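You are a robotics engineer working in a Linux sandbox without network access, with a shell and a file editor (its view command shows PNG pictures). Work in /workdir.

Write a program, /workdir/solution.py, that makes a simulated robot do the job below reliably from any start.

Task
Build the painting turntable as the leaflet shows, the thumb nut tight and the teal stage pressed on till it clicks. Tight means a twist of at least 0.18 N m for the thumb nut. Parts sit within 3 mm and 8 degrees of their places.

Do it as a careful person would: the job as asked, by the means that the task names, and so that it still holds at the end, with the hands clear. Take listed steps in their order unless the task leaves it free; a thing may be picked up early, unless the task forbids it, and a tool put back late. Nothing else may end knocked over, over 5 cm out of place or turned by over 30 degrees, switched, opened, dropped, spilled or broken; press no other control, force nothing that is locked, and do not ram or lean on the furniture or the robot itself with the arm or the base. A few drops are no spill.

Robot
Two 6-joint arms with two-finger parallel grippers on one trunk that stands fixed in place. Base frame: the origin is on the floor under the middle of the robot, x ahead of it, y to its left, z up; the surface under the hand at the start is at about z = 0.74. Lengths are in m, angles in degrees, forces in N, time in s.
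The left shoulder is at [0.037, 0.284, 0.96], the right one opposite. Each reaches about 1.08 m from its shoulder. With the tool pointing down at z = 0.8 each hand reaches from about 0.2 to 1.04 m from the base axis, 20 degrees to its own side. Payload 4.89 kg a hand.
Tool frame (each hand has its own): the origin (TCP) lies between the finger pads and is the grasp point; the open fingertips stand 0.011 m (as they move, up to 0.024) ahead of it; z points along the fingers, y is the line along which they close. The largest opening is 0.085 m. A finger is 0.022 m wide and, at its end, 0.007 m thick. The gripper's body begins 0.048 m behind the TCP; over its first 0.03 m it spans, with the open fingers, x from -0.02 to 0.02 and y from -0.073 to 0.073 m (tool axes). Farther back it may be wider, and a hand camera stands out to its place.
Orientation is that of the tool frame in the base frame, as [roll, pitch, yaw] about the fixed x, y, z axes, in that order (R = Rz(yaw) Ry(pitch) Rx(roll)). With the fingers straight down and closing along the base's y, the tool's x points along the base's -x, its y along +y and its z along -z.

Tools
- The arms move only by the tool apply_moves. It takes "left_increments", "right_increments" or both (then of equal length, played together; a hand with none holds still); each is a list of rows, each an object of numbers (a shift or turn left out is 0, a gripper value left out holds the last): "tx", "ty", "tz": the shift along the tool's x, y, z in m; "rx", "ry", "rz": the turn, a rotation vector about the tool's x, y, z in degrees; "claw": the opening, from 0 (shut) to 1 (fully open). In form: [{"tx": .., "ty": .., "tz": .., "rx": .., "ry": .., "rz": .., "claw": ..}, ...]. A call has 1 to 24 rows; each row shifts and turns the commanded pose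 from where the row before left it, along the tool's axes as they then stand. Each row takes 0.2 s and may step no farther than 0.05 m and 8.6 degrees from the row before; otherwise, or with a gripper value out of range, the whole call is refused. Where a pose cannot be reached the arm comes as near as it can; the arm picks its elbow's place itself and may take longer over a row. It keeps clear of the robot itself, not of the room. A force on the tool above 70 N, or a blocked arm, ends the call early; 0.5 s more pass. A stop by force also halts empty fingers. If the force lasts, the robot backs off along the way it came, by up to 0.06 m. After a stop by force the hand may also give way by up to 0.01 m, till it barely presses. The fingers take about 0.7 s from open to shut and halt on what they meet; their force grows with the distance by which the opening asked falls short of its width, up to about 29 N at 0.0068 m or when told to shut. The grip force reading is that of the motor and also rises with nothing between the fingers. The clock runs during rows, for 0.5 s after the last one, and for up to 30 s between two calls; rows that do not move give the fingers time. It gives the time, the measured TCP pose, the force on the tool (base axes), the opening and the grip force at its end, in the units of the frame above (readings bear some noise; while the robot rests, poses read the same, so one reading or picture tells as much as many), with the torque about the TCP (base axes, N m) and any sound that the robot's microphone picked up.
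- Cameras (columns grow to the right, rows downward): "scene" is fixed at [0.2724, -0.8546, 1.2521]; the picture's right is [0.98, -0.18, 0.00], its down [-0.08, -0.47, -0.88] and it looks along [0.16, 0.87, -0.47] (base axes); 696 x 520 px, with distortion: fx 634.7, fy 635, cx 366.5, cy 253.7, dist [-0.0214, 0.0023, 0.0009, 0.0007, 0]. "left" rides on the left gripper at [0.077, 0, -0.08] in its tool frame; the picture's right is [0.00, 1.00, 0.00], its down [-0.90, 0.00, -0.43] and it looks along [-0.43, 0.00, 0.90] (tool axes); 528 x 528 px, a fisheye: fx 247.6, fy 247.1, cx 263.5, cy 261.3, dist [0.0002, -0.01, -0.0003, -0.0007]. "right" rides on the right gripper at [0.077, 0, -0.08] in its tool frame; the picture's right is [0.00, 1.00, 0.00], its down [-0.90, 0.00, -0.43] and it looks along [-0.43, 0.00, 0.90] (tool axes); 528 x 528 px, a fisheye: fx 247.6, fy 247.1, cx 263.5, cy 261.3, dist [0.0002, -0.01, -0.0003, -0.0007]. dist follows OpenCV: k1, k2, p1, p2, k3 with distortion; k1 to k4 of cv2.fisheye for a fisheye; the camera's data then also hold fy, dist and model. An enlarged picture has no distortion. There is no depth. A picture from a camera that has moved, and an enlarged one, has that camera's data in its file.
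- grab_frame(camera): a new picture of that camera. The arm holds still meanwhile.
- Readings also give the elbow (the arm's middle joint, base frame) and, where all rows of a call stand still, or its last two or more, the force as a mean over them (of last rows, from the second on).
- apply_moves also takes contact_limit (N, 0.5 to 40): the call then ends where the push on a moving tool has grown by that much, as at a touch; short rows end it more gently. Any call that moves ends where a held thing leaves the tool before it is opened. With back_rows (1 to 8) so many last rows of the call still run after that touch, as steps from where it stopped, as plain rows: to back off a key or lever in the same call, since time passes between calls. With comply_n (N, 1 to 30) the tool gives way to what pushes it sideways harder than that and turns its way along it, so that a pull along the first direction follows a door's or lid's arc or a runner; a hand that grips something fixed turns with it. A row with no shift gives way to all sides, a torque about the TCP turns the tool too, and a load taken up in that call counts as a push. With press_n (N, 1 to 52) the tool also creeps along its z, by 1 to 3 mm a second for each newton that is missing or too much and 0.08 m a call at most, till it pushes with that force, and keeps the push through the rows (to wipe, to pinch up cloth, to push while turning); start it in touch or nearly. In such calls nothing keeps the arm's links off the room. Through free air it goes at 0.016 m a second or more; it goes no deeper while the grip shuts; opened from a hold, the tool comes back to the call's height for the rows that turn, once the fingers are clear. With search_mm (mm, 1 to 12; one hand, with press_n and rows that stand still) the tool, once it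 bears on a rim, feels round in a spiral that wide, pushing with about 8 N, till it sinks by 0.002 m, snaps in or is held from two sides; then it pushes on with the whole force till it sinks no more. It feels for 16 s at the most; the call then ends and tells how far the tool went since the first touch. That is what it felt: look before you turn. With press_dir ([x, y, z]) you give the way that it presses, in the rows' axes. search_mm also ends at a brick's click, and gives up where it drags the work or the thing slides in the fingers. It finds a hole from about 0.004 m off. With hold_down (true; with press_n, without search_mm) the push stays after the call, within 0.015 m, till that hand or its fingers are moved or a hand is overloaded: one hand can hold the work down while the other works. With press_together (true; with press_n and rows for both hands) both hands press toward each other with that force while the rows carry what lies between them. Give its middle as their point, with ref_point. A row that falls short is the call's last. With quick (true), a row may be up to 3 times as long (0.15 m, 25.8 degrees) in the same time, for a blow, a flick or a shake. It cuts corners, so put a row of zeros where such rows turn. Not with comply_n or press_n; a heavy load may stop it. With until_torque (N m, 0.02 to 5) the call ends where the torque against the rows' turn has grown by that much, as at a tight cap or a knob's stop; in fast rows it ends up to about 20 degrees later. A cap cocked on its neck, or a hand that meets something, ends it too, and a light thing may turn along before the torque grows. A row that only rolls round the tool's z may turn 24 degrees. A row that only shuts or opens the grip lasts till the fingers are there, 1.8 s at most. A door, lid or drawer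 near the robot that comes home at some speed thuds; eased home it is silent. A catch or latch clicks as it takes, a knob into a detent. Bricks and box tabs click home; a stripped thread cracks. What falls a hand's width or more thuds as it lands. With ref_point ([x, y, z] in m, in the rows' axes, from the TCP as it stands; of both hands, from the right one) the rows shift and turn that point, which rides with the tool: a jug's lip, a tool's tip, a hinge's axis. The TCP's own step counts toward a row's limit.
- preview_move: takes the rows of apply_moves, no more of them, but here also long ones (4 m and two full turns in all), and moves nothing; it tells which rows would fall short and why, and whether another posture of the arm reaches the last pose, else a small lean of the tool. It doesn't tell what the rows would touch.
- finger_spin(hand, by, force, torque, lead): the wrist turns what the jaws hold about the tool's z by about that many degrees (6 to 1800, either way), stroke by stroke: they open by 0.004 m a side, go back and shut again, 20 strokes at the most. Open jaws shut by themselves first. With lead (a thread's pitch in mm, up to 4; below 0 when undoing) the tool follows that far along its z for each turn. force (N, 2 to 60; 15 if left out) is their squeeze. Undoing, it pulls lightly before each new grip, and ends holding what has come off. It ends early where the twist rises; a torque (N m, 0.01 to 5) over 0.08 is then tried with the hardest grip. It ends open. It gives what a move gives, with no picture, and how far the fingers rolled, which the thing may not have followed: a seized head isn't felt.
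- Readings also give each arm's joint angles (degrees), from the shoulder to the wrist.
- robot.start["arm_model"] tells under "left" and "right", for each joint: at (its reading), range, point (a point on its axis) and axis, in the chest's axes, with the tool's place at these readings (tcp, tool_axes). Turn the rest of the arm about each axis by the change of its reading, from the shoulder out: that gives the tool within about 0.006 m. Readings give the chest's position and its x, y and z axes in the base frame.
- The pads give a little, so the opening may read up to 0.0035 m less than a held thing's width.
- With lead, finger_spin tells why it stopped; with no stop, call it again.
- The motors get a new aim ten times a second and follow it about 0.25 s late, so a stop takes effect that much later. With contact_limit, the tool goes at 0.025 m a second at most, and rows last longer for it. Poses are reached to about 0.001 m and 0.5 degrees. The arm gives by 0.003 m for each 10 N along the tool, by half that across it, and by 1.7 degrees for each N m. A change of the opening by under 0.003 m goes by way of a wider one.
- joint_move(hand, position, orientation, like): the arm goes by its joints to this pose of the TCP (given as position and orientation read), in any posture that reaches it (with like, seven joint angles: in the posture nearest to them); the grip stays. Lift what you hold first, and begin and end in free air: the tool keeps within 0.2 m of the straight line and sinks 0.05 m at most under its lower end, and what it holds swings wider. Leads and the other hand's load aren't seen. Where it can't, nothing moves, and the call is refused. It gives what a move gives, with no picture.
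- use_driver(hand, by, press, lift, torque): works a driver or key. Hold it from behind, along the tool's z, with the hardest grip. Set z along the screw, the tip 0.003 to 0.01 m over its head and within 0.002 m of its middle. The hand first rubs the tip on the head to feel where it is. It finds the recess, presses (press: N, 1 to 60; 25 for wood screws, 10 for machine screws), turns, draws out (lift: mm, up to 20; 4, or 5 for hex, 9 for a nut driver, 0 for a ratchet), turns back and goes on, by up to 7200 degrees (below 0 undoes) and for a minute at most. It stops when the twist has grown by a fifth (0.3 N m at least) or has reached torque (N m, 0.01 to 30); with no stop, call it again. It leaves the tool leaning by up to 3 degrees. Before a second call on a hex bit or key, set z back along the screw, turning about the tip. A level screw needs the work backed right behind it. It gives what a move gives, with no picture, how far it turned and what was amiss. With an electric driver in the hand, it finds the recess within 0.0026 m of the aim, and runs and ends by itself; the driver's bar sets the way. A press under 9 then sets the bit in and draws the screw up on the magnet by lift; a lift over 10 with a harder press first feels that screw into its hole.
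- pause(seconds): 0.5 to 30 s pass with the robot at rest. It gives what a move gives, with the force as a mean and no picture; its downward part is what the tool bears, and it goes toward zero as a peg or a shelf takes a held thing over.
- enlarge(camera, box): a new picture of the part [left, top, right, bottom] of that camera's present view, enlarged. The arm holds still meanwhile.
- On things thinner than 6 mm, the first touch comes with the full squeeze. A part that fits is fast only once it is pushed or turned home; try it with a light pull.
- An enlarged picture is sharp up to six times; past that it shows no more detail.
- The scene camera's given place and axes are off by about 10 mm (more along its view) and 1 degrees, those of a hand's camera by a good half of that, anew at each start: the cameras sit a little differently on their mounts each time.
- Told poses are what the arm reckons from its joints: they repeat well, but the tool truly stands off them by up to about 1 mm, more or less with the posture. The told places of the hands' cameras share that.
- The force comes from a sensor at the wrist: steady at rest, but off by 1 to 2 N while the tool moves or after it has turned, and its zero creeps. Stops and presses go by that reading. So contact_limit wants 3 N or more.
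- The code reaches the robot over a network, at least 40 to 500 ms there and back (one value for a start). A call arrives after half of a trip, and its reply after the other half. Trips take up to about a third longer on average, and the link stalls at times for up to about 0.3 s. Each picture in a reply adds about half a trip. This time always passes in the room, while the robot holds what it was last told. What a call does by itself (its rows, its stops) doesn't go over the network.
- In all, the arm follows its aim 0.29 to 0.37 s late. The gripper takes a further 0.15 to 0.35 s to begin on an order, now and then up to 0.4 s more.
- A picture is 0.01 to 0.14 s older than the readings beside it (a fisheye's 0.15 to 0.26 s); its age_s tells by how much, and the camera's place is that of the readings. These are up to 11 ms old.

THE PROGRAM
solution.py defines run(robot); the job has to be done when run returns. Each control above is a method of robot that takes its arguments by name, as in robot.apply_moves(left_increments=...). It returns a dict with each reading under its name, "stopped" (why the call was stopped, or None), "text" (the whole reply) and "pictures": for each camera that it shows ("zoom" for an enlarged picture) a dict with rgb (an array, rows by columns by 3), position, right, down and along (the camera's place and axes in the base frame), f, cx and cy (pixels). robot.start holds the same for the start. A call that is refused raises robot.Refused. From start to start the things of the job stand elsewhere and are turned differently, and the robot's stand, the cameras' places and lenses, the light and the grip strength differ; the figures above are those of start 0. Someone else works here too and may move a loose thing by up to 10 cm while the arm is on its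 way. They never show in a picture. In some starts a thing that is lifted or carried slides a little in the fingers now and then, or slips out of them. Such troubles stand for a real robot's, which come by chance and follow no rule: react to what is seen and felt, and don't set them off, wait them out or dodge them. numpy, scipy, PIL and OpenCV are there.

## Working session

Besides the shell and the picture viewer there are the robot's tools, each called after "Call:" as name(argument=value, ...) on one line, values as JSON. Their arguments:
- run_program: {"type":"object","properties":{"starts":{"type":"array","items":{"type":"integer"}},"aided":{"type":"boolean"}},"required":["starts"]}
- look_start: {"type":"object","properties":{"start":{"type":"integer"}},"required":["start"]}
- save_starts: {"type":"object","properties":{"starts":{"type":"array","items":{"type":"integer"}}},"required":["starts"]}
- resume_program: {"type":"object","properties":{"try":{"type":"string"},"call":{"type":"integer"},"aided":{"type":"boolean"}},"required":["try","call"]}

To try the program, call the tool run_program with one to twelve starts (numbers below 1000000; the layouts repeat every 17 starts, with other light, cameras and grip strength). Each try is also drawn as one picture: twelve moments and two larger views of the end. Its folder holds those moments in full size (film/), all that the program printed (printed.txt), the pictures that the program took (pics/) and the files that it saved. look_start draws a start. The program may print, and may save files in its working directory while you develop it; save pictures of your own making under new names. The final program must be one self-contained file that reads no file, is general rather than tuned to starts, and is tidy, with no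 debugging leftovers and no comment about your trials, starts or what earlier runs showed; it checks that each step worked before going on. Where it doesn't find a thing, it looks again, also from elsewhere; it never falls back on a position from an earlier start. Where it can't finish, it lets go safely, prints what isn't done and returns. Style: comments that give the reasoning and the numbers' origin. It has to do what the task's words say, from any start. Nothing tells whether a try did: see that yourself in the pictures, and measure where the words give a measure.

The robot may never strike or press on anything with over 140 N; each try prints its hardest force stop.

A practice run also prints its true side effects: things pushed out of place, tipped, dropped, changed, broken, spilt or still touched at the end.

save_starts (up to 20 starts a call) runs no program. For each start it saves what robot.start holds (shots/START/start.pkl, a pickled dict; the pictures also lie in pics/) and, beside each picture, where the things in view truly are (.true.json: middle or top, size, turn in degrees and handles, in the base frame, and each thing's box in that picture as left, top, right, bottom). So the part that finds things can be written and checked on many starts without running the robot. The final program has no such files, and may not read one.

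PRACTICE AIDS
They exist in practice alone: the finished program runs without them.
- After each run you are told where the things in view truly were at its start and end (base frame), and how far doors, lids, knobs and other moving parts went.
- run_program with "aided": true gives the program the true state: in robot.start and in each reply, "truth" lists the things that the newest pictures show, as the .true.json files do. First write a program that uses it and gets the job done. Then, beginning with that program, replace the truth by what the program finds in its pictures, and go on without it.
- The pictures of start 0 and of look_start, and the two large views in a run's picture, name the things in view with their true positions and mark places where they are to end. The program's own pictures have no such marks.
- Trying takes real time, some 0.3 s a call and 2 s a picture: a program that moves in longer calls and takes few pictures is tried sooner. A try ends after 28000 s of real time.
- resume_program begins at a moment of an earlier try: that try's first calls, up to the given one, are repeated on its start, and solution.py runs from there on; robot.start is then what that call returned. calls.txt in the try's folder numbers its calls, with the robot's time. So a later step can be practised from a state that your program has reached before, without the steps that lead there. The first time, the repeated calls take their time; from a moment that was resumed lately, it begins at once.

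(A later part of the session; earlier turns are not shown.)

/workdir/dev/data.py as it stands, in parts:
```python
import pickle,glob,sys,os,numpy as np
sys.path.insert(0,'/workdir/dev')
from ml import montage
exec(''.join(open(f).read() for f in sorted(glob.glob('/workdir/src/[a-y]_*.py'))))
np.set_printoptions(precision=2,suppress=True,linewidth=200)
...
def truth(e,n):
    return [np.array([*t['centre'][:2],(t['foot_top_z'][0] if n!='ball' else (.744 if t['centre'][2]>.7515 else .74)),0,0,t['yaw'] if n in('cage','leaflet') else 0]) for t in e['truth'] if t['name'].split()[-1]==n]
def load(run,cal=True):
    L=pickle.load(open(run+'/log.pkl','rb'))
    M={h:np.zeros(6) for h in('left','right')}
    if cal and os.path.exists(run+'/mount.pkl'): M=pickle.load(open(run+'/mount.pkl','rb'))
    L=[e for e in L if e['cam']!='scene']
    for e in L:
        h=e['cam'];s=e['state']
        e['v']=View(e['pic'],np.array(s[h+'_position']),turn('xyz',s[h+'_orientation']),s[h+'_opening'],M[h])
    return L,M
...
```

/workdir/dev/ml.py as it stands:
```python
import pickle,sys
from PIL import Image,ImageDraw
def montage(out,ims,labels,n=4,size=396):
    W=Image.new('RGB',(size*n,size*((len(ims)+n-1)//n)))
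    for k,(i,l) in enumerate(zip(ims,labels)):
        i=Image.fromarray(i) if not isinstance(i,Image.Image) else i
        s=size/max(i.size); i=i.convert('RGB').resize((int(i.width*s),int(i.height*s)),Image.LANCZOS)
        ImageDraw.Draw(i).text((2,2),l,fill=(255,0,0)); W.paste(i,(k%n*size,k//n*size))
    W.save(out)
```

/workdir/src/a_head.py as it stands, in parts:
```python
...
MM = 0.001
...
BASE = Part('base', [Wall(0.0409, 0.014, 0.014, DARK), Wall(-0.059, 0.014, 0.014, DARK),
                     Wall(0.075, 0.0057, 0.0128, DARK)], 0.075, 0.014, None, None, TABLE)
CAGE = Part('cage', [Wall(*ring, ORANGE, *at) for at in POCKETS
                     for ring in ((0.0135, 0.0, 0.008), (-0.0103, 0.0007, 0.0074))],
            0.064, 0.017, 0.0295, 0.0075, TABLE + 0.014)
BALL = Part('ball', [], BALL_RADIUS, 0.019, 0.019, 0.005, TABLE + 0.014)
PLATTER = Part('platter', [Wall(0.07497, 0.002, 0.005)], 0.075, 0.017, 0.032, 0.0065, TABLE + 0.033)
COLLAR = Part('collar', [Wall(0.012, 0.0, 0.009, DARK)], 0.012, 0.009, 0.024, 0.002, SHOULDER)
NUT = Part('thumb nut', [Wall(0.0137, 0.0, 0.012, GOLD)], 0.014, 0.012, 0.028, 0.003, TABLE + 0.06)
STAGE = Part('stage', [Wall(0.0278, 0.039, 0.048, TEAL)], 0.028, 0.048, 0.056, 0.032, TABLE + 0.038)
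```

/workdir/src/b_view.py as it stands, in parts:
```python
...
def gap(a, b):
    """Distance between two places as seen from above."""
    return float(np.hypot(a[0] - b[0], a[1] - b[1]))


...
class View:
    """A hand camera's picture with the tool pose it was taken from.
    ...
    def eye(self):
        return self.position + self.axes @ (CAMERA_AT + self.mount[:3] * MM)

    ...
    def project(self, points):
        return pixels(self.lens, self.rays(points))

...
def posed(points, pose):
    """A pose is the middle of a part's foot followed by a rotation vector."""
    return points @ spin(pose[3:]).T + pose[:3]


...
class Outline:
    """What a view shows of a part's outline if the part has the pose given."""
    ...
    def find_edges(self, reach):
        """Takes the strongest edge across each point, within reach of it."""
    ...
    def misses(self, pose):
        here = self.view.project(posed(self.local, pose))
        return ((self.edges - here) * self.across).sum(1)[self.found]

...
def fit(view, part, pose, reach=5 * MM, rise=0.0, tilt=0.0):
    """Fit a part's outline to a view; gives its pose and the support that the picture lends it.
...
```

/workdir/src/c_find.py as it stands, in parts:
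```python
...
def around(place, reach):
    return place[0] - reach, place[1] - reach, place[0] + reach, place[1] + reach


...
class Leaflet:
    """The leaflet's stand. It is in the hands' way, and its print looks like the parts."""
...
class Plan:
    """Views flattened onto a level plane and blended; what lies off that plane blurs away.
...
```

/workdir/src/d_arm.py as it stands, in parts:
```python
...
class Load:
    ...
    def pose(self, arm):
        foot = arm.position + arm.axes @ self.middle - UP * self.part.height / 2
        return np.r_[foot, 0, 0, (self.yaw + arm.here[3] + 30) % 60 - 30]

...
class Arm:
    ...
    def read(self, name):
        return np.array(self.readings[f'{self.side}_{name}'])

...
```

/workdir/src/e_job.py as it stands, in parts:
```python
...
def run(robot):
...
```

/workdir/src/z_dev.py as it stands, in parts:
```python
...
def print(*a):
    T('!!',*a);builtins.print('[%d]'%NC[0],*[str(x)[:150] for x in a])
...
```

```bash
cd /workdir; grep -h sparkle runs/014_*/trace.txt; sed -n '/^\[3[0-9] /,/^\[1[2-9][0-9] /p' runs/014_start19/trace.txt | cut -c1-170 | head -70
```

```text
[68 120]   sparkle [0.09, 0.126, 0.046, 0.03, 0.06, 0.095]
[85 159]   sparkle [0.069, 0.105, 0.047, 0.015, 0.029, 0.081]
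[105 198]   sparkle [0.072, 0.107, 0.05, 0.339, 0.03, 0.086]
[71 140]   sparkle [0.058, 0.069, 0.038, 0.008, 0.044, 0.071]
[85 169]   sparkle [0.076, 0.083, 0.05, 0.005, 0.052, 0.091]
[95 192]   sparkle [0.059, 0.065, 0.035, 0.011, 0.044, 0.073]
[104 216]   sparkle [0.058, 0.069, 0.038, 0.008, 0.044, 0.075]
[113 240]   sparkle [0.062, 0.068, 0.035, 0.009, 0.044, 0.072]
[125 260]   sparkle [0.059, 0.069, 0.037, 0.007, 0.047, 0.075]
[147 302]   sparkle [0.061, 0.066, 0.034, 0.144, 0.05, 0.076]
[38 70] calibrate_camera [-6.98, -5.46, 10.16, 0.42, 0.47, -0.31]
[38 70] read_survey front 0.567 {'base': [(0.46, -0.07)], 'cage': [(0.35, 0.27)], 'ball': [(0.41, 0.08), (0.45, 0.37), (0.24, 0.04), (0.54, 0.08), (0.28, 0.03), (0.63, 0.
[40 81]   fit pick_out cage sc 0.64 sup 0.88 [354.2 267.4 746. ] [ 0.   0.  11.8] d [0.4 0.3 4. ] err [-0.8 -0.6  2.5] tilt 0
[42 83]   fit pick_out cage sc 0.71 sup 0.74 [354.9 267.8 744.1] [ 0.   0.  11.8] d [-0.1 -0.3  2.1] err [-0.1 -0.2  0.6] tilt 0
[42 83] grips left cage [(0, 0, 0), (-10, 0, 0), (10, 0, 0)]
[45 89]   fit measure_closely cage  sup 0.75 [355.2 267.9 744.5] [ 0.   0.  11.8] d [0.3 0.2 2.5] err [ 0.2 -0.1  1. ] tilt 0
[46 91] align [ 0.4 -0.   0.2]
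[47 94] lower False short -0.8 F [-0.3 -0.2  0.7] 
[48 96] fingers 0.0 -> 29.3 F [0.3 0.9 0.2] T 0.00 z 774.4
[50 98]   stop stopped in row 20 (left hand): the held thing left the tool; the commanded pose is now the measured one heard None
[50 103] !! cage: stopped in row 20 (left hand): the held thing left the tool; the commanded pose is now the measured one
[52 106] fingers 10.0 -> 9.9 F [ 0.8  0.4 -0.9] T -0.01 z 874.8
[55 110]   fit watch_base base  sup 0.85 [462.4 -70.3 740.2]  d [-0.   0.1  0.2] err [-0.6 -0.3  0.2] tilt 0
[55 110]   fit watch_cage cage  sup 0.08 [465.5 -70.  752.8] [ 0.   0.  12.4] d [ 3.1  0.4 -1.2] err [ 10.5 -33.   -0.7] tilt 0
[55 110] on_spindle cage None
[57 112]   fit pick_out cage sc 0.75 sup 0.72 [454.5 -37.1 755.2] [ 0.   0.  12.5] d [-0.2 -0.6  1.2] err [-0.5 -0.1  1.7] tilt 0
[59 115]   fit pick_out cage sc 0.66 sup 0.77 [455.  -36.9 754.1] [ 0.   0.  12.6] d [-0.3 -0.4  0.1] err [-0.   0.1  0.6] tilt 0
[59 115] grips left cage [(-50, 0, 0), (-60, 0, 0), (-70, 0, 0)]
[62 122]   fit measure_closely cage  sup 0.82 [455.1 -37.1 754. ] [ 0.   0.  12.6] d [ 0.2 -0.3  0. ] err [ 0.1 -0.1  0.5] tilt 0
[63 123] align [-0.2 -0.3  0.5]
[64 126] lower False short -0.6 F [-0.6 -0.1 -0.5] 
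[65 129] fingers 0.0 -> 29.9 F [-0.1  0.4  0.5] T 0.03 z 784.6
[68 134]   fit watch_base base  sup 0.70 [462.3 -70.7 740.2]  d [-0.1 -0.4  0.2] err [-0.7 -0.7  0.2] tilt 0
[69 134]   fit watch_load cage  sup 0.84 [461.6 -70.1 844.1] [0.  0.  2.5] d [-0.3 -0.1  0.1] err [-0.4 -0.1  0.6] tilt 0
[75 142] align [ 0.1  0.6 -0.2]
[76 144] lower False short 0.3 F [-0.1  0.7 -0.3] load-axis [-0.1  0.2 40.8]
[77 145] align [ 0.1  0.2 -0.3]
[78 145]   stop stopped in row 21 (left hand): the force on the tool changed by as much as was asked; the commanded pose now l heard None
[78 150] lower True short 2.5 F [-0.1  0.1  0.6] load-axis [0.  0.3 0.5]
[79 152] fingers 39.9 -> 40.0 F [0.3 0.6 0.2] T -0.01 z 785.1
[83 158]   fit watch_base base  sup 0.83 [462.5 -70.3 739.9]  d [ 0.3  0.4 -0.1] err [-0.5 -0.3 -0.1] tilt 0
[83 158]   fit watch_cage cage  sup 0.70 [462.  -70.3 754.2] [0.  0.  2.9] d [-0.5  0.   0.2] err [ 0.  -0.3  0.7] tilt 0
[83 158] on_spindle cage 0.754
[85 159]   fit watch_base base  sup 0.82 [462.5 -70.1 740.1]  d [-0.   0.2  0.1] err [-0.5 -0.1  0.1] tilt 0
[85 159]   fit watch_cage cage  sup 0.71 [462.  -70.1 754.3] [0.  0.  2.9] d [-0.5  0.   0.3] err [ 0.  -0.1  0.8] tilt 0
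[85 159]   sparkle [0.069, 0.105, 0.047, 0.015, 0.029, 0.081]
[87 162]   fit pick_out ball sc 1.62 sup 0.79 [281.8  26.1 728.6]  d [ -2.9  -1.6 -13.4] err [ -2.2  -1.9 -10.9] tilt 0
[87 162]   fit pick_out ball sc 1.57 sup 0.60 [405.8  75.5 746.3]  d [-3.2 -2.5  4.3] err [-4.2 -3.5  6.8] tilt 0
[87 162]   fit pick_out ball sc 0.83 sup 0.25 [415.7 -54.4 741.1]  d [  7.5  -5.7 -12.9] err [   5.7 -133.4    1.6] tilt 0
[87 162]   fit pick_out ball sc 0.68 sup 0.27 [461.9 -16.8 758.3]  d [ 0.4 -2.9  4.3] err [ 51.9 -95.8  18.8] tilt 0
[87 162]   fit pick_out ball sc 0.64 sup 0.27 [503.5 -44.6 746.9]  d [-2.1 -1.3 -7.1] err [ -32.5 -121.6    7.4] tilt 0
[87 162]   fit pick_out ball sc 0.48 sup 0.21 [450.3 -17.5 759.5]  d [ 3.4 -2.   5.5] err [ 40.3 -96.5  20. ] tilt 0
[89 165]   fit pick_out ball sc 0.97 sup 0.85 [410.   78.4 738.6]  d [ 1.2 -0.  -3.4] err [ 0.  -0.6 -0.9] tilt 0
[89 165] grips left ball [(70, 0, 3), (80, 0, 3), (70, 0, 0)]
[92 173]   fit measure_closely ball  sup 0.92 [409.4  78.8 739.7]  d [-0.6  0.4 -2.3] err [-0.6 -0.2  0.2] tilt 0
[93 175] align [-0.   0.1 -0.1]
[94 178] lower False short -0.6 F [-1.1  0.4 -0.6] 
[95 179] fingers 0.0 -> 18.8 F [-0.7  0.1 -0.3] T -0.01 z 768.9
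[98 185]   fit watch_base base  sup 0.75 [462.6 -70.6 740.1]  d [ 0.  -0.5  0.1] err [-0.4 -0.6  0.1] tilt 0
[98 185]   fit watch_cage cage  sup 0.71 [461.9 -70.6 754.4] [0.  0.  2.9] d [-0.7  0.   0.4] err [-0.1 -0.6  0.9] tilt 0
[99 185]   fit watch_load ball  sup 0.89 [411.7 -73.  838.8]  d [0.3 0.1 0.1] err [0.7 0.  0.3] tilt 1
[100 190] align [-0.1 -0.2  0.6]
[101 192] lower False short -0.1 F [0.1 0.6 0.3] load-axis [-51.   -2.6   4.1]
[102 193] fingers 28.8 -> 29.3 F [0.  0.5 0.6] T 0.01 z 787.0
[105 198]   fit watch_base base  sup 0.81 [462.3 -70.5 740.1]  d [-0.2  0.1  0.1] err [-0.7 -0.5  0.1] tilt 0
[105 198]   fit watch_cage cage  sup 0.64 [461.6 -70.5 754.7] [0.  0.  2.9] d [-0.7 -0.   0.7] err [-0.4 -0.5  1.2] tilt 0
[105 198]   sparkle [0.072, 0.107, 0.05, 0.339, 0.03, 0.086]
[108 205]   fit pick_out platter sc 1.00 sup 1.00 [ 474.  -305.3  743.9]  d [ 0.3 -0.4  1.9] err [ 0.  -0.3  0.4] tilt 0
[108 205]   fit pick_out platter sc 0.39 sup 0.08 [ 320.7 -116.8  738.6]  d [-1.6 -0.8 -3.4] err [-153.3  188.2   -4.9] tilt 0
[108 205]   fit pick_out platter sc 0.34 sup 0.11 [ 357.3 -357.8  763.2]  d [ 1.4  3.2 21.2] err [-116.7  -52.8   19.7] tilt 0
[108 205]   fit pick_out platter sc 0.34 sup 0.15 [ 630.7 -413.1  752. ]  d [-9.5  5.8 10. ] err [ 156.7 -108.1    8.5] tilt 0
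[108 205]   fit pick_out platter sc 0.34 sup 0.20 [ 398.4 -508.8  752.8]  d [-4.2  5.6 10.8] err [ -75.6 -203.8    9.3] tilt 0
[110 208]   fit pick_out platter sc 0.95 sup 1.00 [ 473.9 -305.2  743.9]  d [ 1.9 -1.5  1.9] err [-0.1 -0.2  0.4] tilt 0
[110 208] grips right platter [(0, 0, 0), (-10, 0, 0), (10, 0, 0)]
[113 214]   fit measure_closely platter  sup 1.00 [ 474.2 -305.2  744. ]  d [ 0.2 -0.1  2. ] err [ 0.2 -0.2  0.5] tilt 0
[114 215] align [ 0.2 -0.1  0.4]
[115 218] lower False short -0.7 F [-0.5  0.3  0.1] 
[116 221] fingers 0.0 -> 31.9 F [-0.6  0.1  0.5] T 0.00 z 773.2
[119 227]   fit watch_base base  sup 0.72 [462.3 -70.  740.2]  d [-0.1  0.5  0.2] err [-0.7  0.   0.2] tilt 0
[120 227]   fit watch_load platter  sup 0.95 [ 462.1 -191.2  843.6]  d [ 0.   0.  -0.1] err [ 0.1 -0.2  0.1] tilt 0
```

```bash
cd /workdir; sed -n '/^\[71 /,/^\[148 /p' runs/014_start28/trace.txt | cut -c1-150 | head -75; grep -h read_survey runs/014_start28/trace.txt | tail -1; for s in 19 28; do echo; grep -E "twist_tight|on_spindle |lower" runs/014_start$s/trace.txt | grep -v fit | tail -n +8| cut -c1-100 | tr '\n' ';'; grep "roll 3" runs/014_start$s/trace.txt | sed 's/.*T \[[^,]*,[^,]*, \([^]]*\)\].*/\1/' | tr '\n' ' '; done
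```

```text
[71 140]   fit watch_base base  sup 0.84 [ 737.1 -113.5  739.8]  d [ 0.   0.  -0.2] err [ 0.1  0.5 -0.2] tilt 0
[71 140]   fit watch_cage cage  sup 0.73 [ 737.1 -114.1  754.5] [  0.    0.  -11.9] d [-0.1 -0.7  0.5] err [ 0.1 -0.1  1. ] tilt 0
[71 140]   sparkle [0.058, 0.069, 0.038, 0.008, 0.044, 0.071]
[74 148]   fit pick_out ball sc 1.42 sup 0.19 [ 177.4 -312.3  736.7]  d [ 1.8 -1.1 -5.3] err [-470.6 -359.3   -2.8] tilt 0
[74 148]   fit pick_out ball sc 0.72 sup 0.21 [ 230.6 -298.5  762. ]  d [-0.6 -6.6 20. ] err [-417.4 -345.5   22.5] tilt 0
[74 148]   fit pick_out ball sc 0.61 sup 0.31 [ 180.2 -258.9  743.9]  d [5.4 2.8 1.9] err [-467.8 -305.9    4.4] tilt 0
[74 148]   fit pick_out ball sc 0.49 sup 0.21 [ 176.  -280.7  733.8]  d [ 1.2 -2.8 -8.2] err [-472.  -327.7   -5.7] tilt 0
[78 153]   fit pick_out ball sc 0.56 sup 0.25 [ 172.9 -292.   742.8]  d [ 5.1 -0.2  0.8] err [-475.1 -339.     3.3] tilt 0
[78 153] grips right ball [(60, 32, -6), (70, 34, -6), (80, 34, -6)]
[80 160] !! ball: the arm fell short
[82 163] fingers 43.3 -> 43.2 F [0.  0.5 0.6] T 0.05 z 827.0
[85 169]   fit watch_base base  sup 0.84 [ 737.2 -113.5  740.2]  d [ 0.1 -0.   0.2] err [0.2 0.5 0.2] tilt 0
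[85 169]   fit watch_cage cage  sup 0.80 [ 737.1 -114.1  754.4] [  0.    0.  -12.2] d [-0.1 -0.6  0.4] err [ 0.1 -0.1  0.9] tilt 0
[85 169]   sparkle [0.076, 0.083, 0.05, 0.005, 0.052, 0.091]
[87 173]   fit pick_out ball sc 1.07 sup 0.19 [ 229.7 -263.6  739.1]  d [ 0.4 -4.  -2.9] err [-418.3 -310.6   -0.4] tilt 0
[87 173]   fit pick_out ball sc 0.75 sup 0.46 [ 182.6 -285.7  752.7]  d [ 6.6 -6.  10.7] err [-465.4 -332.7   13.2] tilt 0
[87 173]   fit pick_out ball sc 0.53 sup 0.04 [ 267.8 -193.1  731. ]  d [  0.6   4.7 -11. ] err [-380.2 -240.1   -8.5] tilt 0
[87 173]   fit pick_out ball sc 0.46 sup 0.52 [ 178.2 -226.6  738.4]  d [ 2.3  5.2 -3.6] err [-469.8 -273.6   -1.1] tilt 0
[87 173]   fit pick_out ball sc 0.39 sup 0.12 [ 180.7 -247.1  746.1]  d [6.2 1.7 4.1] err [-467.3 -294.1    6.6] tilt 0
[89 176]   fit pick_out ball sc 0.40 sup 0.25 [ 169.4 -269.1  740.9]  d [ 3.4  0.3 -1.1] err [-478.6 -316.1    1.4] tilt 0
[91 185] !! ball: the arm fell short
[93 188] fingers 42.5 -> 42.4 F [-0.4  0.1  0.2] T 0.00 z 888.6
[95 192]   fit watch_base base  sup 0.84 [ 737.2 -113.5  739.9]  d [-0.  -0.  -0.1] err [ 0.2  0.5 -0.1] tilt 0
[95 192]   fit watch_cage cage  sup 0.71 [ 737.1 -114.2  754.5] [  0.    0.  -11.9] d [-0.1 -0.7  0.5] err [ 0.1 -0.2  1. ] tilt 0
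[95 192]   sparkle [0.059, 0.065, 0.035, 0.011, 0.044, 0.073]
[98 201]   fit pick_out ball sc 1.08 sup 0.19 [ 230.4 -259.2  736.5]  d [-0.1 -4.4 -5.5] err [-417.6 -306.2   -3. ] tilt 0
[98 201]   fit pick_out ball sc 0.73 sup 0.38 [ 183.3 -281.   754.1]  d [ 7.6 -5.3 12.1] err [-464.7 -328.    14.6] tilt 0
[98 201]   fit pick_out ball sc 0.68 sup 0.17 [ 272.4 -186.8  728. ]  d [  4.1   6.2 -14. ] err [-375.6 -233.8  -11.5] tilt 0
[98 201]   fit pick_out ball sc 0.42 sup 0.46 [ 182.6 -224.4  751. ]  d [6.9 3.3 9. ] err [-465.4 -271.4   11.5] tilt 0
[98 201]   fit pick_out ball sc 0.41 sup 0.15 [ 175.6 -240.7  732.8]  d [ 0.8  3.3 -9.2] err [-472.4 -287.7   -6.7] tilt 0
[100 209] !! ball: the arm fell short
[102 212] fingers 43.5 -> 43.7 F [0.  0.2 0.6] T 0.00 z 886.5
[104 216]   fit watch_base base  sup 0.84 [ 737.  -113.4  739.9]  d [-0.2  0.2 -0.1] err [ 0.   0.6 -0.1] tilt 0
[104 216]   fit watch_cage cage  sup 0.73 [ 737.  -114.   754.4] [  0.    0.  -11.9] d [ 0.  -0.6  0.4] err [0.  0.  0.9] tilt 0
[104 216]   sparkle [0.058, 0.069, 0.038, 0.008, 0.044, 0.075]
[107 225]   fit pick_out ball sc 1.20 sup 0.31 [ 177.2 -284.   737.6]  d [ 2.2  0.6 -4.4] err [-470.8 -331.    -1.9] tilt 0
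[107 225]   fit pick_out ball sc 0.64 sup 0.33 [ 228.9 -269.   758.6]  d [-2.4 -4.5 16.6] err [-419.1 -316.    19.1] tilt 0
[107 225]   fit pick_out ball sc 0.57 sup 0.27 [ 177.2 -230.5  737.2]  d [ 2.2  5.4 -4.8] err [-470.8 -277.5   -2.3] tilt 0
[107 225]   fit pick_out ball sc 0.48 sup 0.33 [ 170.9 -245.6  718.7]  d [ -3.3   6.6 -23.3] err [-477.1 -292.6  -20.8] tilt 0
[107 225]   fit pick_out ball sc 0.30 sup 0.27 [ 265.3 -206.7  742.3]  d [-2.4 -5.6  0.3] err [-382.7 -253.7    2.8] tilt 0
[109 233] !! ball: the arm fell short
[111 236] fingers 43.3 -> 43.2 F [-0.3  0.3 -0.3] T -0.02 z 888.0
[113 240]   fit watch_base base  sup 0.84 [ 737.  -113.6  739.8]  d [ 0.  -0.2 -0.2] err [ 0.   0.4 -0.2] tilt 0
[113 240]   fit watch_cage cage  sup 0.69 [ 736.9 -114.2  754.6] [  0.    0.  -11.9] d [-0.1 -0.6  0.6] err [-0.1 -0.2  1.1] tilt 0
[113 240]   sparkle [0.062, 0.068, 0.035, 0.009, 0.044, 0.072]
[115 243]   fit pick_out ball sc 0.86 sup 0.23 [ 720.  -157.2  759.6]  d [3.8 3.6 5.6] err [  72.  -204.2   20.1] tilt 0
[115 243]   fit pick_out ball sc 0.80 sup 0.25 [692.8 -86.3 754.3]  d [ 4.4 -3.5  0.3] err [  44.8 -133.3   14.8] tilt 0
[115 243]   fit pick_out ball sc 0.80 sup 0.33 [ 691.9 -135.5  750. ]  d [ 5.1  1.4 -4. ] err [  43.9 -182.5   10.5] tilt 0
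[115 243]   fit pick_out ball sc 0.77 sup 0.31 [695.6 -81.8 760. ]  d [-4.4  4.   6. ] err [  47.6 -128.8   20.5] tilt 0
[115 243]   fit pick_out ball sc 0.72 sup 0.29 [740.9 -63.9 756.1]  d [ 3.9 -5.1  2.1] err [  92.9 -110.9   16.6] tilt 0
[115 243]   fit pick_out ball sc 0.70 sup 0.29 [ 687.3 -122.1  752.1]  d [ 5.1 -0.7 -1.9] err [  39.3 -169.1   12.6] tilt 0
[117 246]   fit pick_out ball sc 1.10 sup 0.35 [743.8 -65.4 756.7]  d [-6.4 -3.1  2.7] err [  95.8 -112.4   17.2] tilt 0
[117 246]   fit pick_out ball sc 0.89 sup 0.27 [705.8 -75.4 744.1]  d [ 4.6 -4.7 -9.9] err [  57.8 -122.4    4.6] tilt 0
[117 246]   fit pick_out ball sc 0.60 sup 0.23 [693.5 -84.9 754.3]  d [-3.5  1.2  0.3] err [  45.5 -131.9   14.8] tilt 0
[117 246] grips left ball [(30, 0, 3), (40, 0, 3), (30, 0, 6)]
[120 252]   fit measure_closely ball  sup 0.40 [739.6 -68.9 756.6]  d [-4.2 -3.5  2.6] err [  91.6 -115.9   17.1] tilt 0
[120 252] !! ball: it is no longer where it was seen
[122 256] fingers 42.5 -> 42.4 F [0.4 0.  0.6] T 0.00 z 815.5
[125 260]   fit watch_base base  sup 0.83 [ 737.3 -113.3  740.1]  d [0.2 0.3 0.1] err [0.3 0.7 0.1] tilt 0
[125 260]   fit watch_cage cage  sup 0.73 [ 737.2 -114.   754.8] [  0.    0.  -11.9] d [-0.  -0.6  0.8] err [0.2 0.  1.3] tilt 0
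[125 260]   sparkle [0.059, 0.069, 0.037, 0.007, 0.047, 0.075]
[127 263]   fit pick_out ball sc 1.82 sup 0.81 [647.9  48.3 735.2]  d [-0.9  1.7 -6.8] err [-0.1  1.3 -4.3] tilt 0
[127 263]   fit pick_out ball sc 0.41 sup 0.38 [832.   70.7 748.1]  d [-4.5 -3.   6.1] err [ 68.  -18.3   4.6] tilt 0
[127 263]   fit pick_out ball sc 0.83 sup 0.17 [ 721.2 -159.1  750.2]  d [ 3.7  1.3 -3.8] err [  73.2 -206.1   10.7] tilt 0
[127 263]   fit pick_out ball sc 0.76 sup 0.29 [ 692.5 -135.1  751.4]  d [ 4.3  1.3 -2.6] err [  44.5 -182.1   11.9] tilt 0
[127 263]   fit pick_out ball sc 0.75 sup 0.29 [747.8 -64.8 755. ]  d [-1.4  4.5  1. ] err [  99.8 -111.8   15.5] tilt 0
[127 263]   fit pick_out ball sc 0.74 sup 0.31 [704.3 -75.  752.8]  d [ 3.  -4.2 -1.2] err [  56.3 -122.    13.3] tilt 0
[129 266]   fit pick_out ball sc 1.29 sup 0.67 [649.3  45.7 734.3]  d [ 1.2 -2.1 -7.7] err [ 1.3 -1.3 -5.2] tilt 0
[129 266] grips left ball [(90, 0, -6), (-90, 0, 6), (-80, 0, 6)]
[132 275]   fit measure_closely ball  sup 0.94 [647.9  47.2 740.1]  d [-1.4  1.4 -1.9] err [-0.1  0.2  0.6] tilt 0
[134 278] align [ 0.3 -0.  -0.5]
[135 281] lower False short 0.2 F [-0.1 -0.6  0.7] 
[136 282] fingers 0.0 -> 18.7 F [-0.1 -0.6  1. ] T 0.01 z 769.6
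[139 289]   fit watch_base base  sup 0.75 [ 737.  -113.2  739.7]  d [-0.3  0.1 -0.3] err [-0.   0.8 -0.3] tilt 0
[139 289]   fit watch_cage cage  sup 0.75 [ 736.5 -113.9  754.6] [  0.    0.  -11.9] d [-0.5 -0.6  0.6] err [-0.5  0.1  1.1] tilt 0
[38 75] read_survey front 0.864 {'base': [(0.74, -0.11), (1.07, 0.33)], 'cage': [(0.63, 0.23)], 'ball': [(0.28, -0.34), (0.75, -0.1), (0.65, 0.05), (0.33, 0.56), (0.32, 0.56), (0.67, 0.12), (0.35, -0.08), (0.25, 0.56), (0.31, 0.56)], 'platter': [(0.76, -0.33), (0.58, -0.17), (0.64, 0.14)], 'collar': [(0.54, -0.24), (1.03, 0.46)], 'thumb nut': [(0.58, -0.07)], 'stage': [(0.57, -0.17)]}

[101 192] lower False short -0.1 F [0.1 0.6 0.3] load-axis [-51.   -2.6   4.1];[115 218] lower False short -0.7 F [-0.5  0.3  0.1] ;[127 239] lower False short -0.1 F [-0.5 -0.1 -0.8] load-axis [ 0.7 -0.3 21.4];[133 247] lower True short 2.1 F [0.1 0.2 1.6] load-axis [ 0.4 -0.5  0.1];[137 254] on_spindle platter 0.771568310883333;[146 272] lower False short 1.2 F [ 0.4  0.2 -0.1] ;[154 286] lower True short 2.4 F [0. 0. 0.] load-axis [0.4 0.  0.4];[160 293] on_spindle collar 0.7906863285239221;[169 310] lower False short 0.0 F [-0.3  0.1 -0.2] ;[179 328] lower False short 1.9 F [0.4 0.  2.9] load-axis [ 0.4 -0.4  6.9];[186 342] on_spindle thumb nut 0.8051095327301621;[190 346] on_spindle thumb nut 0.8053284413057952;[219 399] twist_tight False;[241 436] twist_tight False;[265 476] twist_tight False;[287 514] twist_tight False;[309 551] twist_tight False;[331 590] twist_tight False;[353 627] twist_tight False;[375 664] twist_tight False;[389 686] twist_tight True;[395 695] on_spindle thumb nut 0.7988438320590148;[404 712] lower False short -0.1 F [ 0.  -0.7 -0.2] ;[413 730] lower False short -0.1 F [ 0.   0.1 -0.4] load-axis [ 0.4 -0.   9.9];[419 736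] on_spindle stage 0.7767300605208496;[421 741] lower False short 0.4 F [ 0.   0.2 -0.4] ;[427 748] on_spindle stage 0.7756799813975879;0.03 0.03 0.02 0.04 0.03 0.01 0.03 0.03 0.04 0.04 0.02 0.05 0.02 0.03 0.0 0.02 0.02 0.03 0.03 0.02 0.03 0.03 0.0 0.01 0.02 0.02 0.03 0.02 0.04 0.05 0.05 0.04 0.05 0.04 0.05 0.03 0.04 0.02 0.02 0.03 0.02 0.04 0.03 0.03 0.03 0.04 0.02 0.04 0.03 0.04 0.03 0.03 0.03 0.02 0.03 0.03 0.01 0.02 0.02 0.03 0.03 0.02 0.01 0.03 0.04 0.02 0.01 0.04 0.01 0.03 0.01 0.01 -0.01 0.01 0.01 0.02 0.01 0.01 0.03 0.03 0.01 0.0 0.0 0.02 0.02 0.04 0.01 0.02 0.02 0.03 0.01 0.04 0.04 0.03 0.04 0.03 0.02 0.0 0.05 0.09 0.07 0.1 0.11 0.15 0.17 0.15 0.2 0.2 0.19 0.16 0.13 0.08 0.18 0.22 0.28 0.23 0.25 0.29 
[165 342] lower False short -0.7 F [-0.6 -0.1 -1. ] load-axis [ 0.1 -0.1 20.8];[169 349] lower False short 1.2 F [0.4 0.  2.2] load-axis [-0.2 -0.4 -0.8];[173 356] on_spindle platter 0.7713189478820802;[182 374] lower False short 0.2 F [ 0.3  0.6 -0.1] ;[194 394] lower True short 2.4 F [ 0.5 -0.6  0.5] load-axis [-0.6 -0.1  0.4];[200 401] on_spindle collar 0.7905770044942018;[209 419] lower False short -0.2 F [ 0.  -0.8 -0.3] ;[218 436] lower True short 1.9 F [ 0.1 -0.1  0.7] load-axis [-0.1  0.2  6.9];[225 450] on_spindle thumb nut 0.8054707059808323;[229 454] on_spindle thumb nut 0.8055403478108036;[254 501] twist_tight False;[276 537] twist_tight False;[298 574] twist_tight False;[322 613] twist_tight False;[344 649] twist_tight False;[366 686] twist_tight False;[388 723] twist_tight False;[410 759] twist_tight False;[432 795] twist_tight False;[457 836] twist_tight False;[462 844] on_spindle thumb nut 0.8010075280628661;[491 895] twist_tight False;[513 932] twist_tight False;[535 970] twist_tight False;[558 1008] twist_tight False;[573 1032] twist_tight True;[578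 1041] on_spindle thumb nut 0.7992520499004684;[587 1058] lower False short -0.9 F [ 0.2 -0.2  1. ] ;[595 1073] lower False short -0.4 F [ 0.1 -0.4 -0.2] load-axis [0.1 0.1 9.6];[601 1079] on_spindle stage 0.7767924407153061;[603 1083] lower False short -0.7 F [ 0.1  0.5 -0.2] ;[609 1091] on_spindle stage 0.7753521078004386;0.02 0.02 0.02 0.02 0.04 0.03 0.04 0.04 0.05 0.02 0.03 0.05 0.04 0.04 0.06 0.05 0.05 0.09 0.04 0.05 0.05 0.05 0.06 0.06 0.07 0.06 0.06 0.07 0.01 0.01 0.01 0.01 0.0 0.01 0.03 0.01 0.04 0.01 0.02 0.0 0.02 0.03 0.04 0.01 0.04 0.01 0.03 0.02 0.02 0.01 0.03 0.02 0.02 0.02 0.04 0.02 -0.02 0.03 0.04 0.01 0.04 0.01 0.04 0.02 0.04 0.02 0.03 0.04 0.04 0.04 0.05 0.06 0.03 0.02 0.05 0.0 0.02 0.03 0.02 0.05 0.05 0.04 0.02 0.04 0.04 0.02 0.02 0.04 0.03 0.04 0.02 0.03 0.03 0.06 0.04 0.0 0.02 0.03 0.03 0.02 0.03 0.04 0.05 0.03 0.03 0.02 0.06 0.02 0.03 0.01 0.01 0.03 0.05 0.07 0.04 0.07 0.06 0.05 0.04 0.07 0.06 0.07 0.06 0.04 0.06 0.08 0.03 0.02 0.03 0.02 -0.01 0.02 0.03 0.02 0.02 0.01 0.05 0.02 0.06 0.02 0.02 0.04 0.03 0.03 0.05 0.05 0.03 0.03 0.03 0.05 0.04 0.03 0.05 0.05 -0.01 0.0 0.01 -0.01 0.0 -0.02 0.0 0.0 0.02 0.0 0.01 -0.01 0.0 0.0 0.02 0.03 -0.01 0.03 0.0 0.02 0.0 0.03 0.01 0.05 0.01 0.03 0.02 0.02 0.01 0.02 0.02 0.01 0.04 0.03 0.05 0.03 0.04 0.04 0.03 0.06 0.03 0.03 0.15 0.22 0.17 0.24 0.18 0.3 0.31 
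```

```bash
cd /workdir; cat > dev/d2.py <<'E'
import pickle,glob,sys,os,numpy as np
sys.path.insert(0,'/workdir/dev')
from ml import montage
from PIL import Image
exec(''.join(open(f).read() for f in sorted(glob.glob('/workdir/src/[a-y]_*.py'))))
np.set_printoptions(precision=2,suppress=True,linewidth=200)
PARTS={p.name:p for p in(BASE,CAGE,BALL,PLATTER,COLLAR,NUT,STAGE)}
def runs(*pat): return sorted(r for p in pat for r in glob.glob(f'/workdir/runs/{p}*') if os.path.exists(r+'/log.pkl'))
def load(run):
    D=pickle.load(open(run+'/log.pkl','rb'));L=D['log']
    P=sorted([p for p in glob.glob(run+'/pics/*.png') if not os.path.basename(p).startswith('000')],key=lambda p:int(os.path.basename(p).split('_')[0]))
    lf=Leaflet.__new__(Leaflet)
    if D['leaf']: lf.foot,lf.axes=D['leaf']
    for e,p in zip(L,P): e['file']=p;e['run']=run.split('/')[-1].replace('_start','/');e['leaf']=lf
    return [e for e in L if 'file' in e]
def view(e):
    return View(dict(e['lens'],rgb=np.array(Image.open(e['file']).convert('RGB'))),*e['args'])
def truth(e,part):
    n={'thumb nut':'nut'}.get(part.name,part.name)
    return [np.array([*t['centre'][:2],t['foot_top_z'][0] if n!='ball' else t['centre'][2]-.009,0,0,t['yaw'] if n=='cage' else 0]) for t in e['truth'] or [] if t['name'].split()[-1]==n]
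def draw(v,part=None,pose=None,k=2,im=None):
    if im is None: im=cv2.resize(np.array(v.lens['rgb']),None,fx=k,fy=k,interpolation=cv2.INTER_CUBIC)
    if part is not None:
        e=Outline(v,part,pose).find_edges(.0007);P=v.project(posed(e.local,pose));ok=e.found.copy();ok[ok]=abs(e.misses(pose))<.4
        for p,o in zip(P,ok): cv2.circle(im,tuple(int(x) for x in (p+.5)*k),2,(0,255,0) if o else (255,0,0),-1)
    return im
E
cd dev; python3 - <<'E'
from d2 import *
ims=[];lab=[]
for r in runs('014'):
    L=load(r);print(len(L),len(pickle.load(open(r+'/log.pkl','rb'))['log']))
    E=[e for e in L if 'sp' in e]
    ims.append(view(E[-1]).lens['rgb']);lab.append(E[-1]['run'])
    if '19' in r:
        for e in L:
            if e['call'] in(55,87,89): ims.append(view(e).lens['rgb']);lab.append(f"{e['call']} {e['tag']}")
montage('../m1.png',ims,lab,3,528)
E
```

```text
66 66
77 77
96 96
```

View /workdir/m1.png

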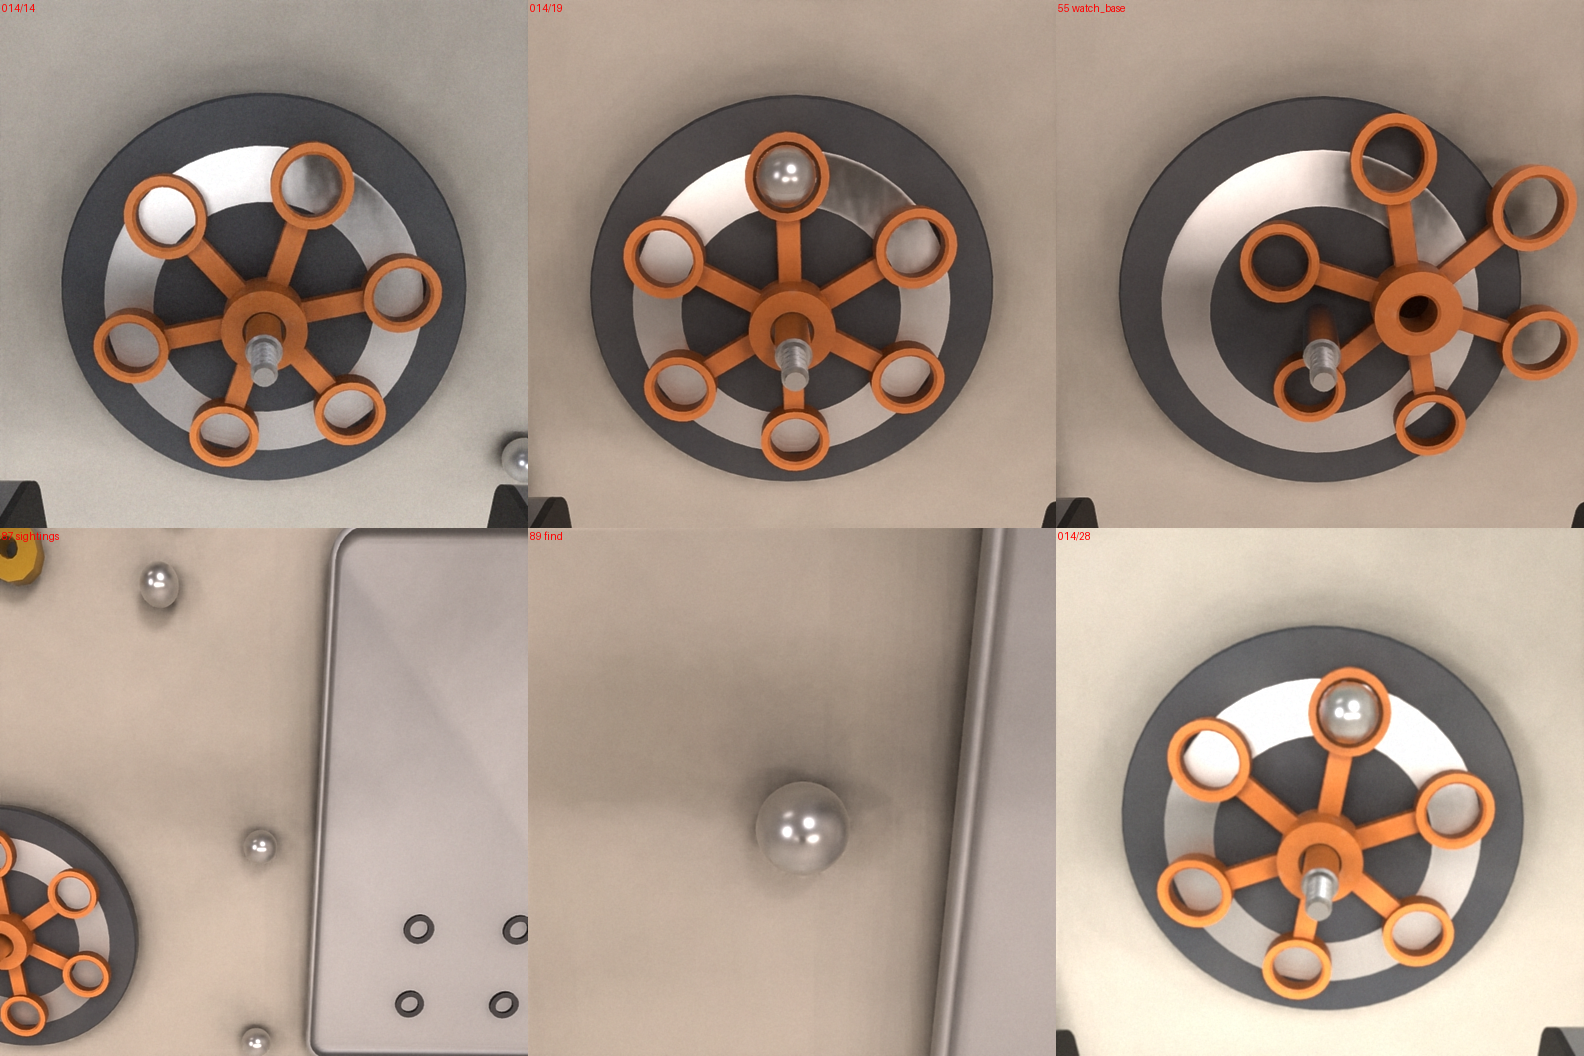

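```bash
cd /workdir; for s in 19 28; do grep -E -A1 "roll 24|roll 17" runs/014_start$s/trace.txt | grep -v '^--' | paste - - | sed 's/  */ /g; s/op [0-9.]*//; s/fingers [0-9.]* -> [0-9.]*//' | cut -c1-150; grep -o "stopped in row [0-9]* (right hand): the torque" runs/014_start$s/trace.txt | cut -d' ' -f4 | tr '\n' ' '; grep "fit run_nut" runs/014_start$s/trace.txt | sed 's/.*sup [0-9.]* \[\([^]]*\)\].*/\1/' | awk '{printf "%s ",$3}'; echo; done
```

```text
[180 332] roll 17 False T [0.41, -0.22, 0.17] F [-0.7 -8. 2.7] j7 147.9 	[181 335]  F [-0.7 -4. -5.7] T 0.15 z 832.6
[201 370] roll 24 True T [0.36, -0.19, 0.06] F [-1. -3.5 -3.3] j7 39.2 	[202 372]  F [-0.2 -3.3 -3.1] T 0.08 z 831.8
[223 407] roll 24 True T [0.27, -0.21, 0.05] F [-1.5 -2.8 -3.2] j7 23.4 	[224 409]  F [-1. -2.8 -3.4] T 0.08 z 831.3
[247 447] roll 24 True T [0.4, -0.26, 0.1] F [-0.8 -4. -4.7] j7 55.4 	[248 449]  F [-0.9 -3.4 -4.3] T 0.11 z 830.5
[269 486] roll 24 True T [0.47, -0.13, 0.1] F [-0.4 -4.1 -4.4] j7 82.4 	[270 487]  F [-0.3 -4.1 -4.3] T 0.12 z 829.6
[291 523] roll 24 True T [0.35, -0.26, 0.08] F [-0.8 -3.3 -4.4] j7 56.2 	[292 524]  F [-0.5 -3.1 -4.2] T 0.10 z 829.0
[313 561] roll 24 True T [0.39, -0.21, 0.08] F [-0.5 -3.6 -3.4] j7 61.1 	[314 563]  F [-0.6 -3.5 -3.5] T 0.09 z 828.6
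[335 599] roll 24 True T [0.34, -0.26, 0.1] F [-1.5 -3.4 -3.4] j7 46.1 	[336 600]  F [-0.9 -3.3 -3.5] T 0.10 z 827.0
[357 636] roll 24 True T [0.23, -0.08, 0.02] F [ 0. -2.3 -2.5] j7 13.7 	[358 637]  F [ 0. -2.5 -2.5] T 0.06 z 826.5
[379 668] roll 24 True T [-0.01, -0.04, -0.02] F [-0.1 -0.1 0.2] j7 -145.0 	[380 670]  F [-0.3 -0.2 0. ] T -0.02 z 825.8
17 15 18 20 19 19 18 14 3 805.7 805.1 804.3 803.6 802.6 801.7 801.1 800.2 799.4 
[219 440] roll 17 False T [-0.73, 0.28, 0.41] F [2.2 6.1 1.2] j7 147.9 	[220 442]  F [1.7 6. 1.2] T 0.37 z 832.6
[236 471] roll 24 True T [-0.05, 0.03, 0.09] F [-0.1 0.7 -0.1] j7 -57.1 	[237 473]  F [ 0.1 1.3 -0.4] T 0.11 z 831.9
[258 508] roll 24 True T [-0.12, 0.02, 0.07] F [ 0. 1.5 -0.2] j7 -75.5 	[259 509]  F [ 0.4 1.3 -0.1] T 0.09 z 832.1
[280 544] roll 24 True T [-0.2, 0.01, 0.07] F [-0.2 1.6 0.5] j7 -38.6 	[281 546]  F [0.1 1.6 0.3] T 0.09 z 831.5
[304 583] roll 24 True T [-0.15, 0.16, 0.05] F [ 0.1 1.1 -0.2] j7 -50.8 	[305 585]  F [ 0.7 1.7 -0.4] T 0.08 z 830.1
[326 620] roll 24 True T [-0.05, 0.06, 0.06] F [0.6 1.3 0.4] j7 -49.9 	[327 621]  F [-0.1 1.2 0.1] T 0.09 z 830.6
[348 656] roll 24 True T [-0.16, 0.01, 0.05] F [0.2 1.5 0.2] j7 -59.5 	[349 658]  F [0.3 1.5 0. ] T 0.06 z 830.3
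[370 694] roll 24 True T [-0.25, 0.1, 0.08] F [ 0.7 1.8 -0.2] j7 -47.6 	[371 695]  F [ 0.6 1.6 -0.4] T 0.10 z 829.8
[392 730] roll 24 True T [-0.21, 0.07, 0.09] F [-0.2 1.7 0.2] j7 -48.0 	[393 731]  F [0.1 1.5 0. ] T 0.10 z 829.3
[414 766] roll 24 True T [-0.1, -0.03, 0.05] F [-0.1 0.9 0.6] j7 -79.5 	[415 767]  F [-0.3 0.8 0.4] T 0.09 z 829.0
[439 805] roll 24 True T [-0.15, 0.05, 0.05] F [0.3 1.6 0.1] j7 -50.9 	[440 807]  F [0.2 1.2 0.3] T 0.09 z 829.1
[473 866] roll 24 True T [-0.12, -0.07, 0.06] F [-0.5 0.9 0.1] j7 -62.9 	[474 867]  F [ 0.1 0.9 -0.1] T 0.10 z 827.8
[495 902] roll 24 True T [-0.19, -0.04, 0.08] F [-0.3 1.5 0.6] j7 -38.5 	[496 903]  F [-0.1 1.4 0.7] T 0.09 z 827.8
[517 940] roll 24 True T [-0.27, 0.1, 0.06] F [0.3 2.2 0.3] j7 -47.8 	[518 941]  F [ 0.1 1.9 -0.1] T 0.08 z 827.3
[540 978] roll 24 True T [-0.23, 0.06, 0.09] F [0.2 1.7 0.6] j7 -54.6 	[541 980]  F [0.4 1.3 0.5] T 0.11 z 826.8
[562 1013] roll 24 True T [-0.05, -0.11, -0.09] F [-0.8 0.3 0.2] j7 -91.2 	[563 1015]  F [-0.4 0.8 0.1] T 0.05 z 826.7
9 7 10 9 10 8 9 10 7 9 8 10 10 9 6 805.6 805.5 804.8 804.4 804. 803.6 803.4 802.8 802.4 802.3 801.3 801.2 800.7 800.1 799.8 
```

```bash
cd /workdir/dev; cat > t_gl.py <<'E'
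from d2 import *
import data
def glint(view, pose, d=17,h=.014):
    plan = Plan([view], pose[2] + h, around(pose, 0.01), 0.25 * MM)
    spots = cv2.morphologyEx(plan.rgb[..., 2], cv2.MORPH_TOPHAT, cv2.getStructuringElement(cv2.MORPH_ELLIPSE, (d, d)))
    return spots[norm(plan.points[..., :2] - pose[:2], axis=2) < 0.004].max()
def glint2(view, pose, d=21,h=.011):
    plan = Plan([view], pose[2] + h, around(pose, 0.012), 0.25 * MM)
    g=np.ascontiguousarray(plan.rgb[...,2])
    k=np.eye(int(d*.71)|1,dtype=np.uint8)
    spots=np.min([cv2.morphologyEx(g,cv2.MORPH_TOPHAT,x) for x in(k,k[::-1].copy(),np.ones((1,d),np.uint8),np.ones((d,1),np.uint8))],0)
    return spots[norm(plan.points[..., :2] - pose[:2], axis=2) < 0.0055].max()
F=lambda v,p:[glint(v,p),glint(v,p,17,.011),glint(v,p,25,.011),glint2(v,p),glint2(v,p,31)]
import collections;R=collections.defaultdict(list)
for r in runs(*sys.argv[1:]):
    for e in load(r):
        T=truth(e,BALL)
        if 'sp' in e:
            v=view(e)
            for p,_ in e['sp']: R['pocket',any(gap(p,t)<.004 for t in T)].append(F(v,p))
        if e['tag'] in('sightings','find') and any(f[0]=='ball' for f in e['fits']):
            v=view(e)
            for f in e['fits']:
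                p,s=fit(v,BALL,f[1]);R[e['tag'],any(gap(p,t)<.006 for t in T)].append(F(v,p)+[s])
for run in data.RUNS:
    L,M=data.load(run)
    for e in L:
        if e['tag']=='ball_look':
            v=e['v'];t=min(data.truth(e,'ball'),key=lambda t:gap(v.position,t))
            if gap(t,v.position)<.01: R['old',True].append(F(v,t))
for k in sorted(R):
    A=np.array(R[k]);print(k,len(A),'min',A.min(0),'med',np.median(A,0),'max',A.max(0))
E
python3 t_gl.py 014
```

```text
('find', False) 5 min [0.01 0.01 0.01 0.01 0.01 0.23] med [0.02 0.02 0.04 0.01 0.04 0.27] max [0.09 0.09 0.09 0.08 0.08 0.4 ]
('find', True) 2 min [0.51 0.5  0.54 0.37 0.46 0.52] med [0.67 0.67 0.73 0.57 0.62 0.68] max [0.84 0.84 0.91 0.78 0.79 0.83]
('old', True) 78 min [0.33 0.34 0.41 0.23 0.34] med [0.72 0.72 0.8  0.63 0.71] max [1.2  1.2  1.23 1.08 1.08]
('pocket', False) 58 min [0.01 0.01 0.01 0.   0.01] med [0.02 0.02 0.03 0.01 0.02] max [0.11 0.07 0.12 0.05 0.11]
('pocket', True) 2 min [0.41 0.39 0.46 0.31 0.38] med [0.62 0.62 0.67 0.51 0.63] max [0.84 0.85 0.88 0.71 0.88]
('sightings', False) 34 min [0.   0.   0.01 0.   0.   0.04] med [0.01 0.01 0.02 0.01 0.02 0.29] max [0.73 0.72 0.72 0.48 0.74 0.52]
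('sightings', True) 3 min [0.43 0.42 0.48 0.26 0.28 0.52] med [0.63 0.62 0.66 0.4  0.52 0.58] max [0.69 0.7  0.73 0.48 0.58 0.75]
```

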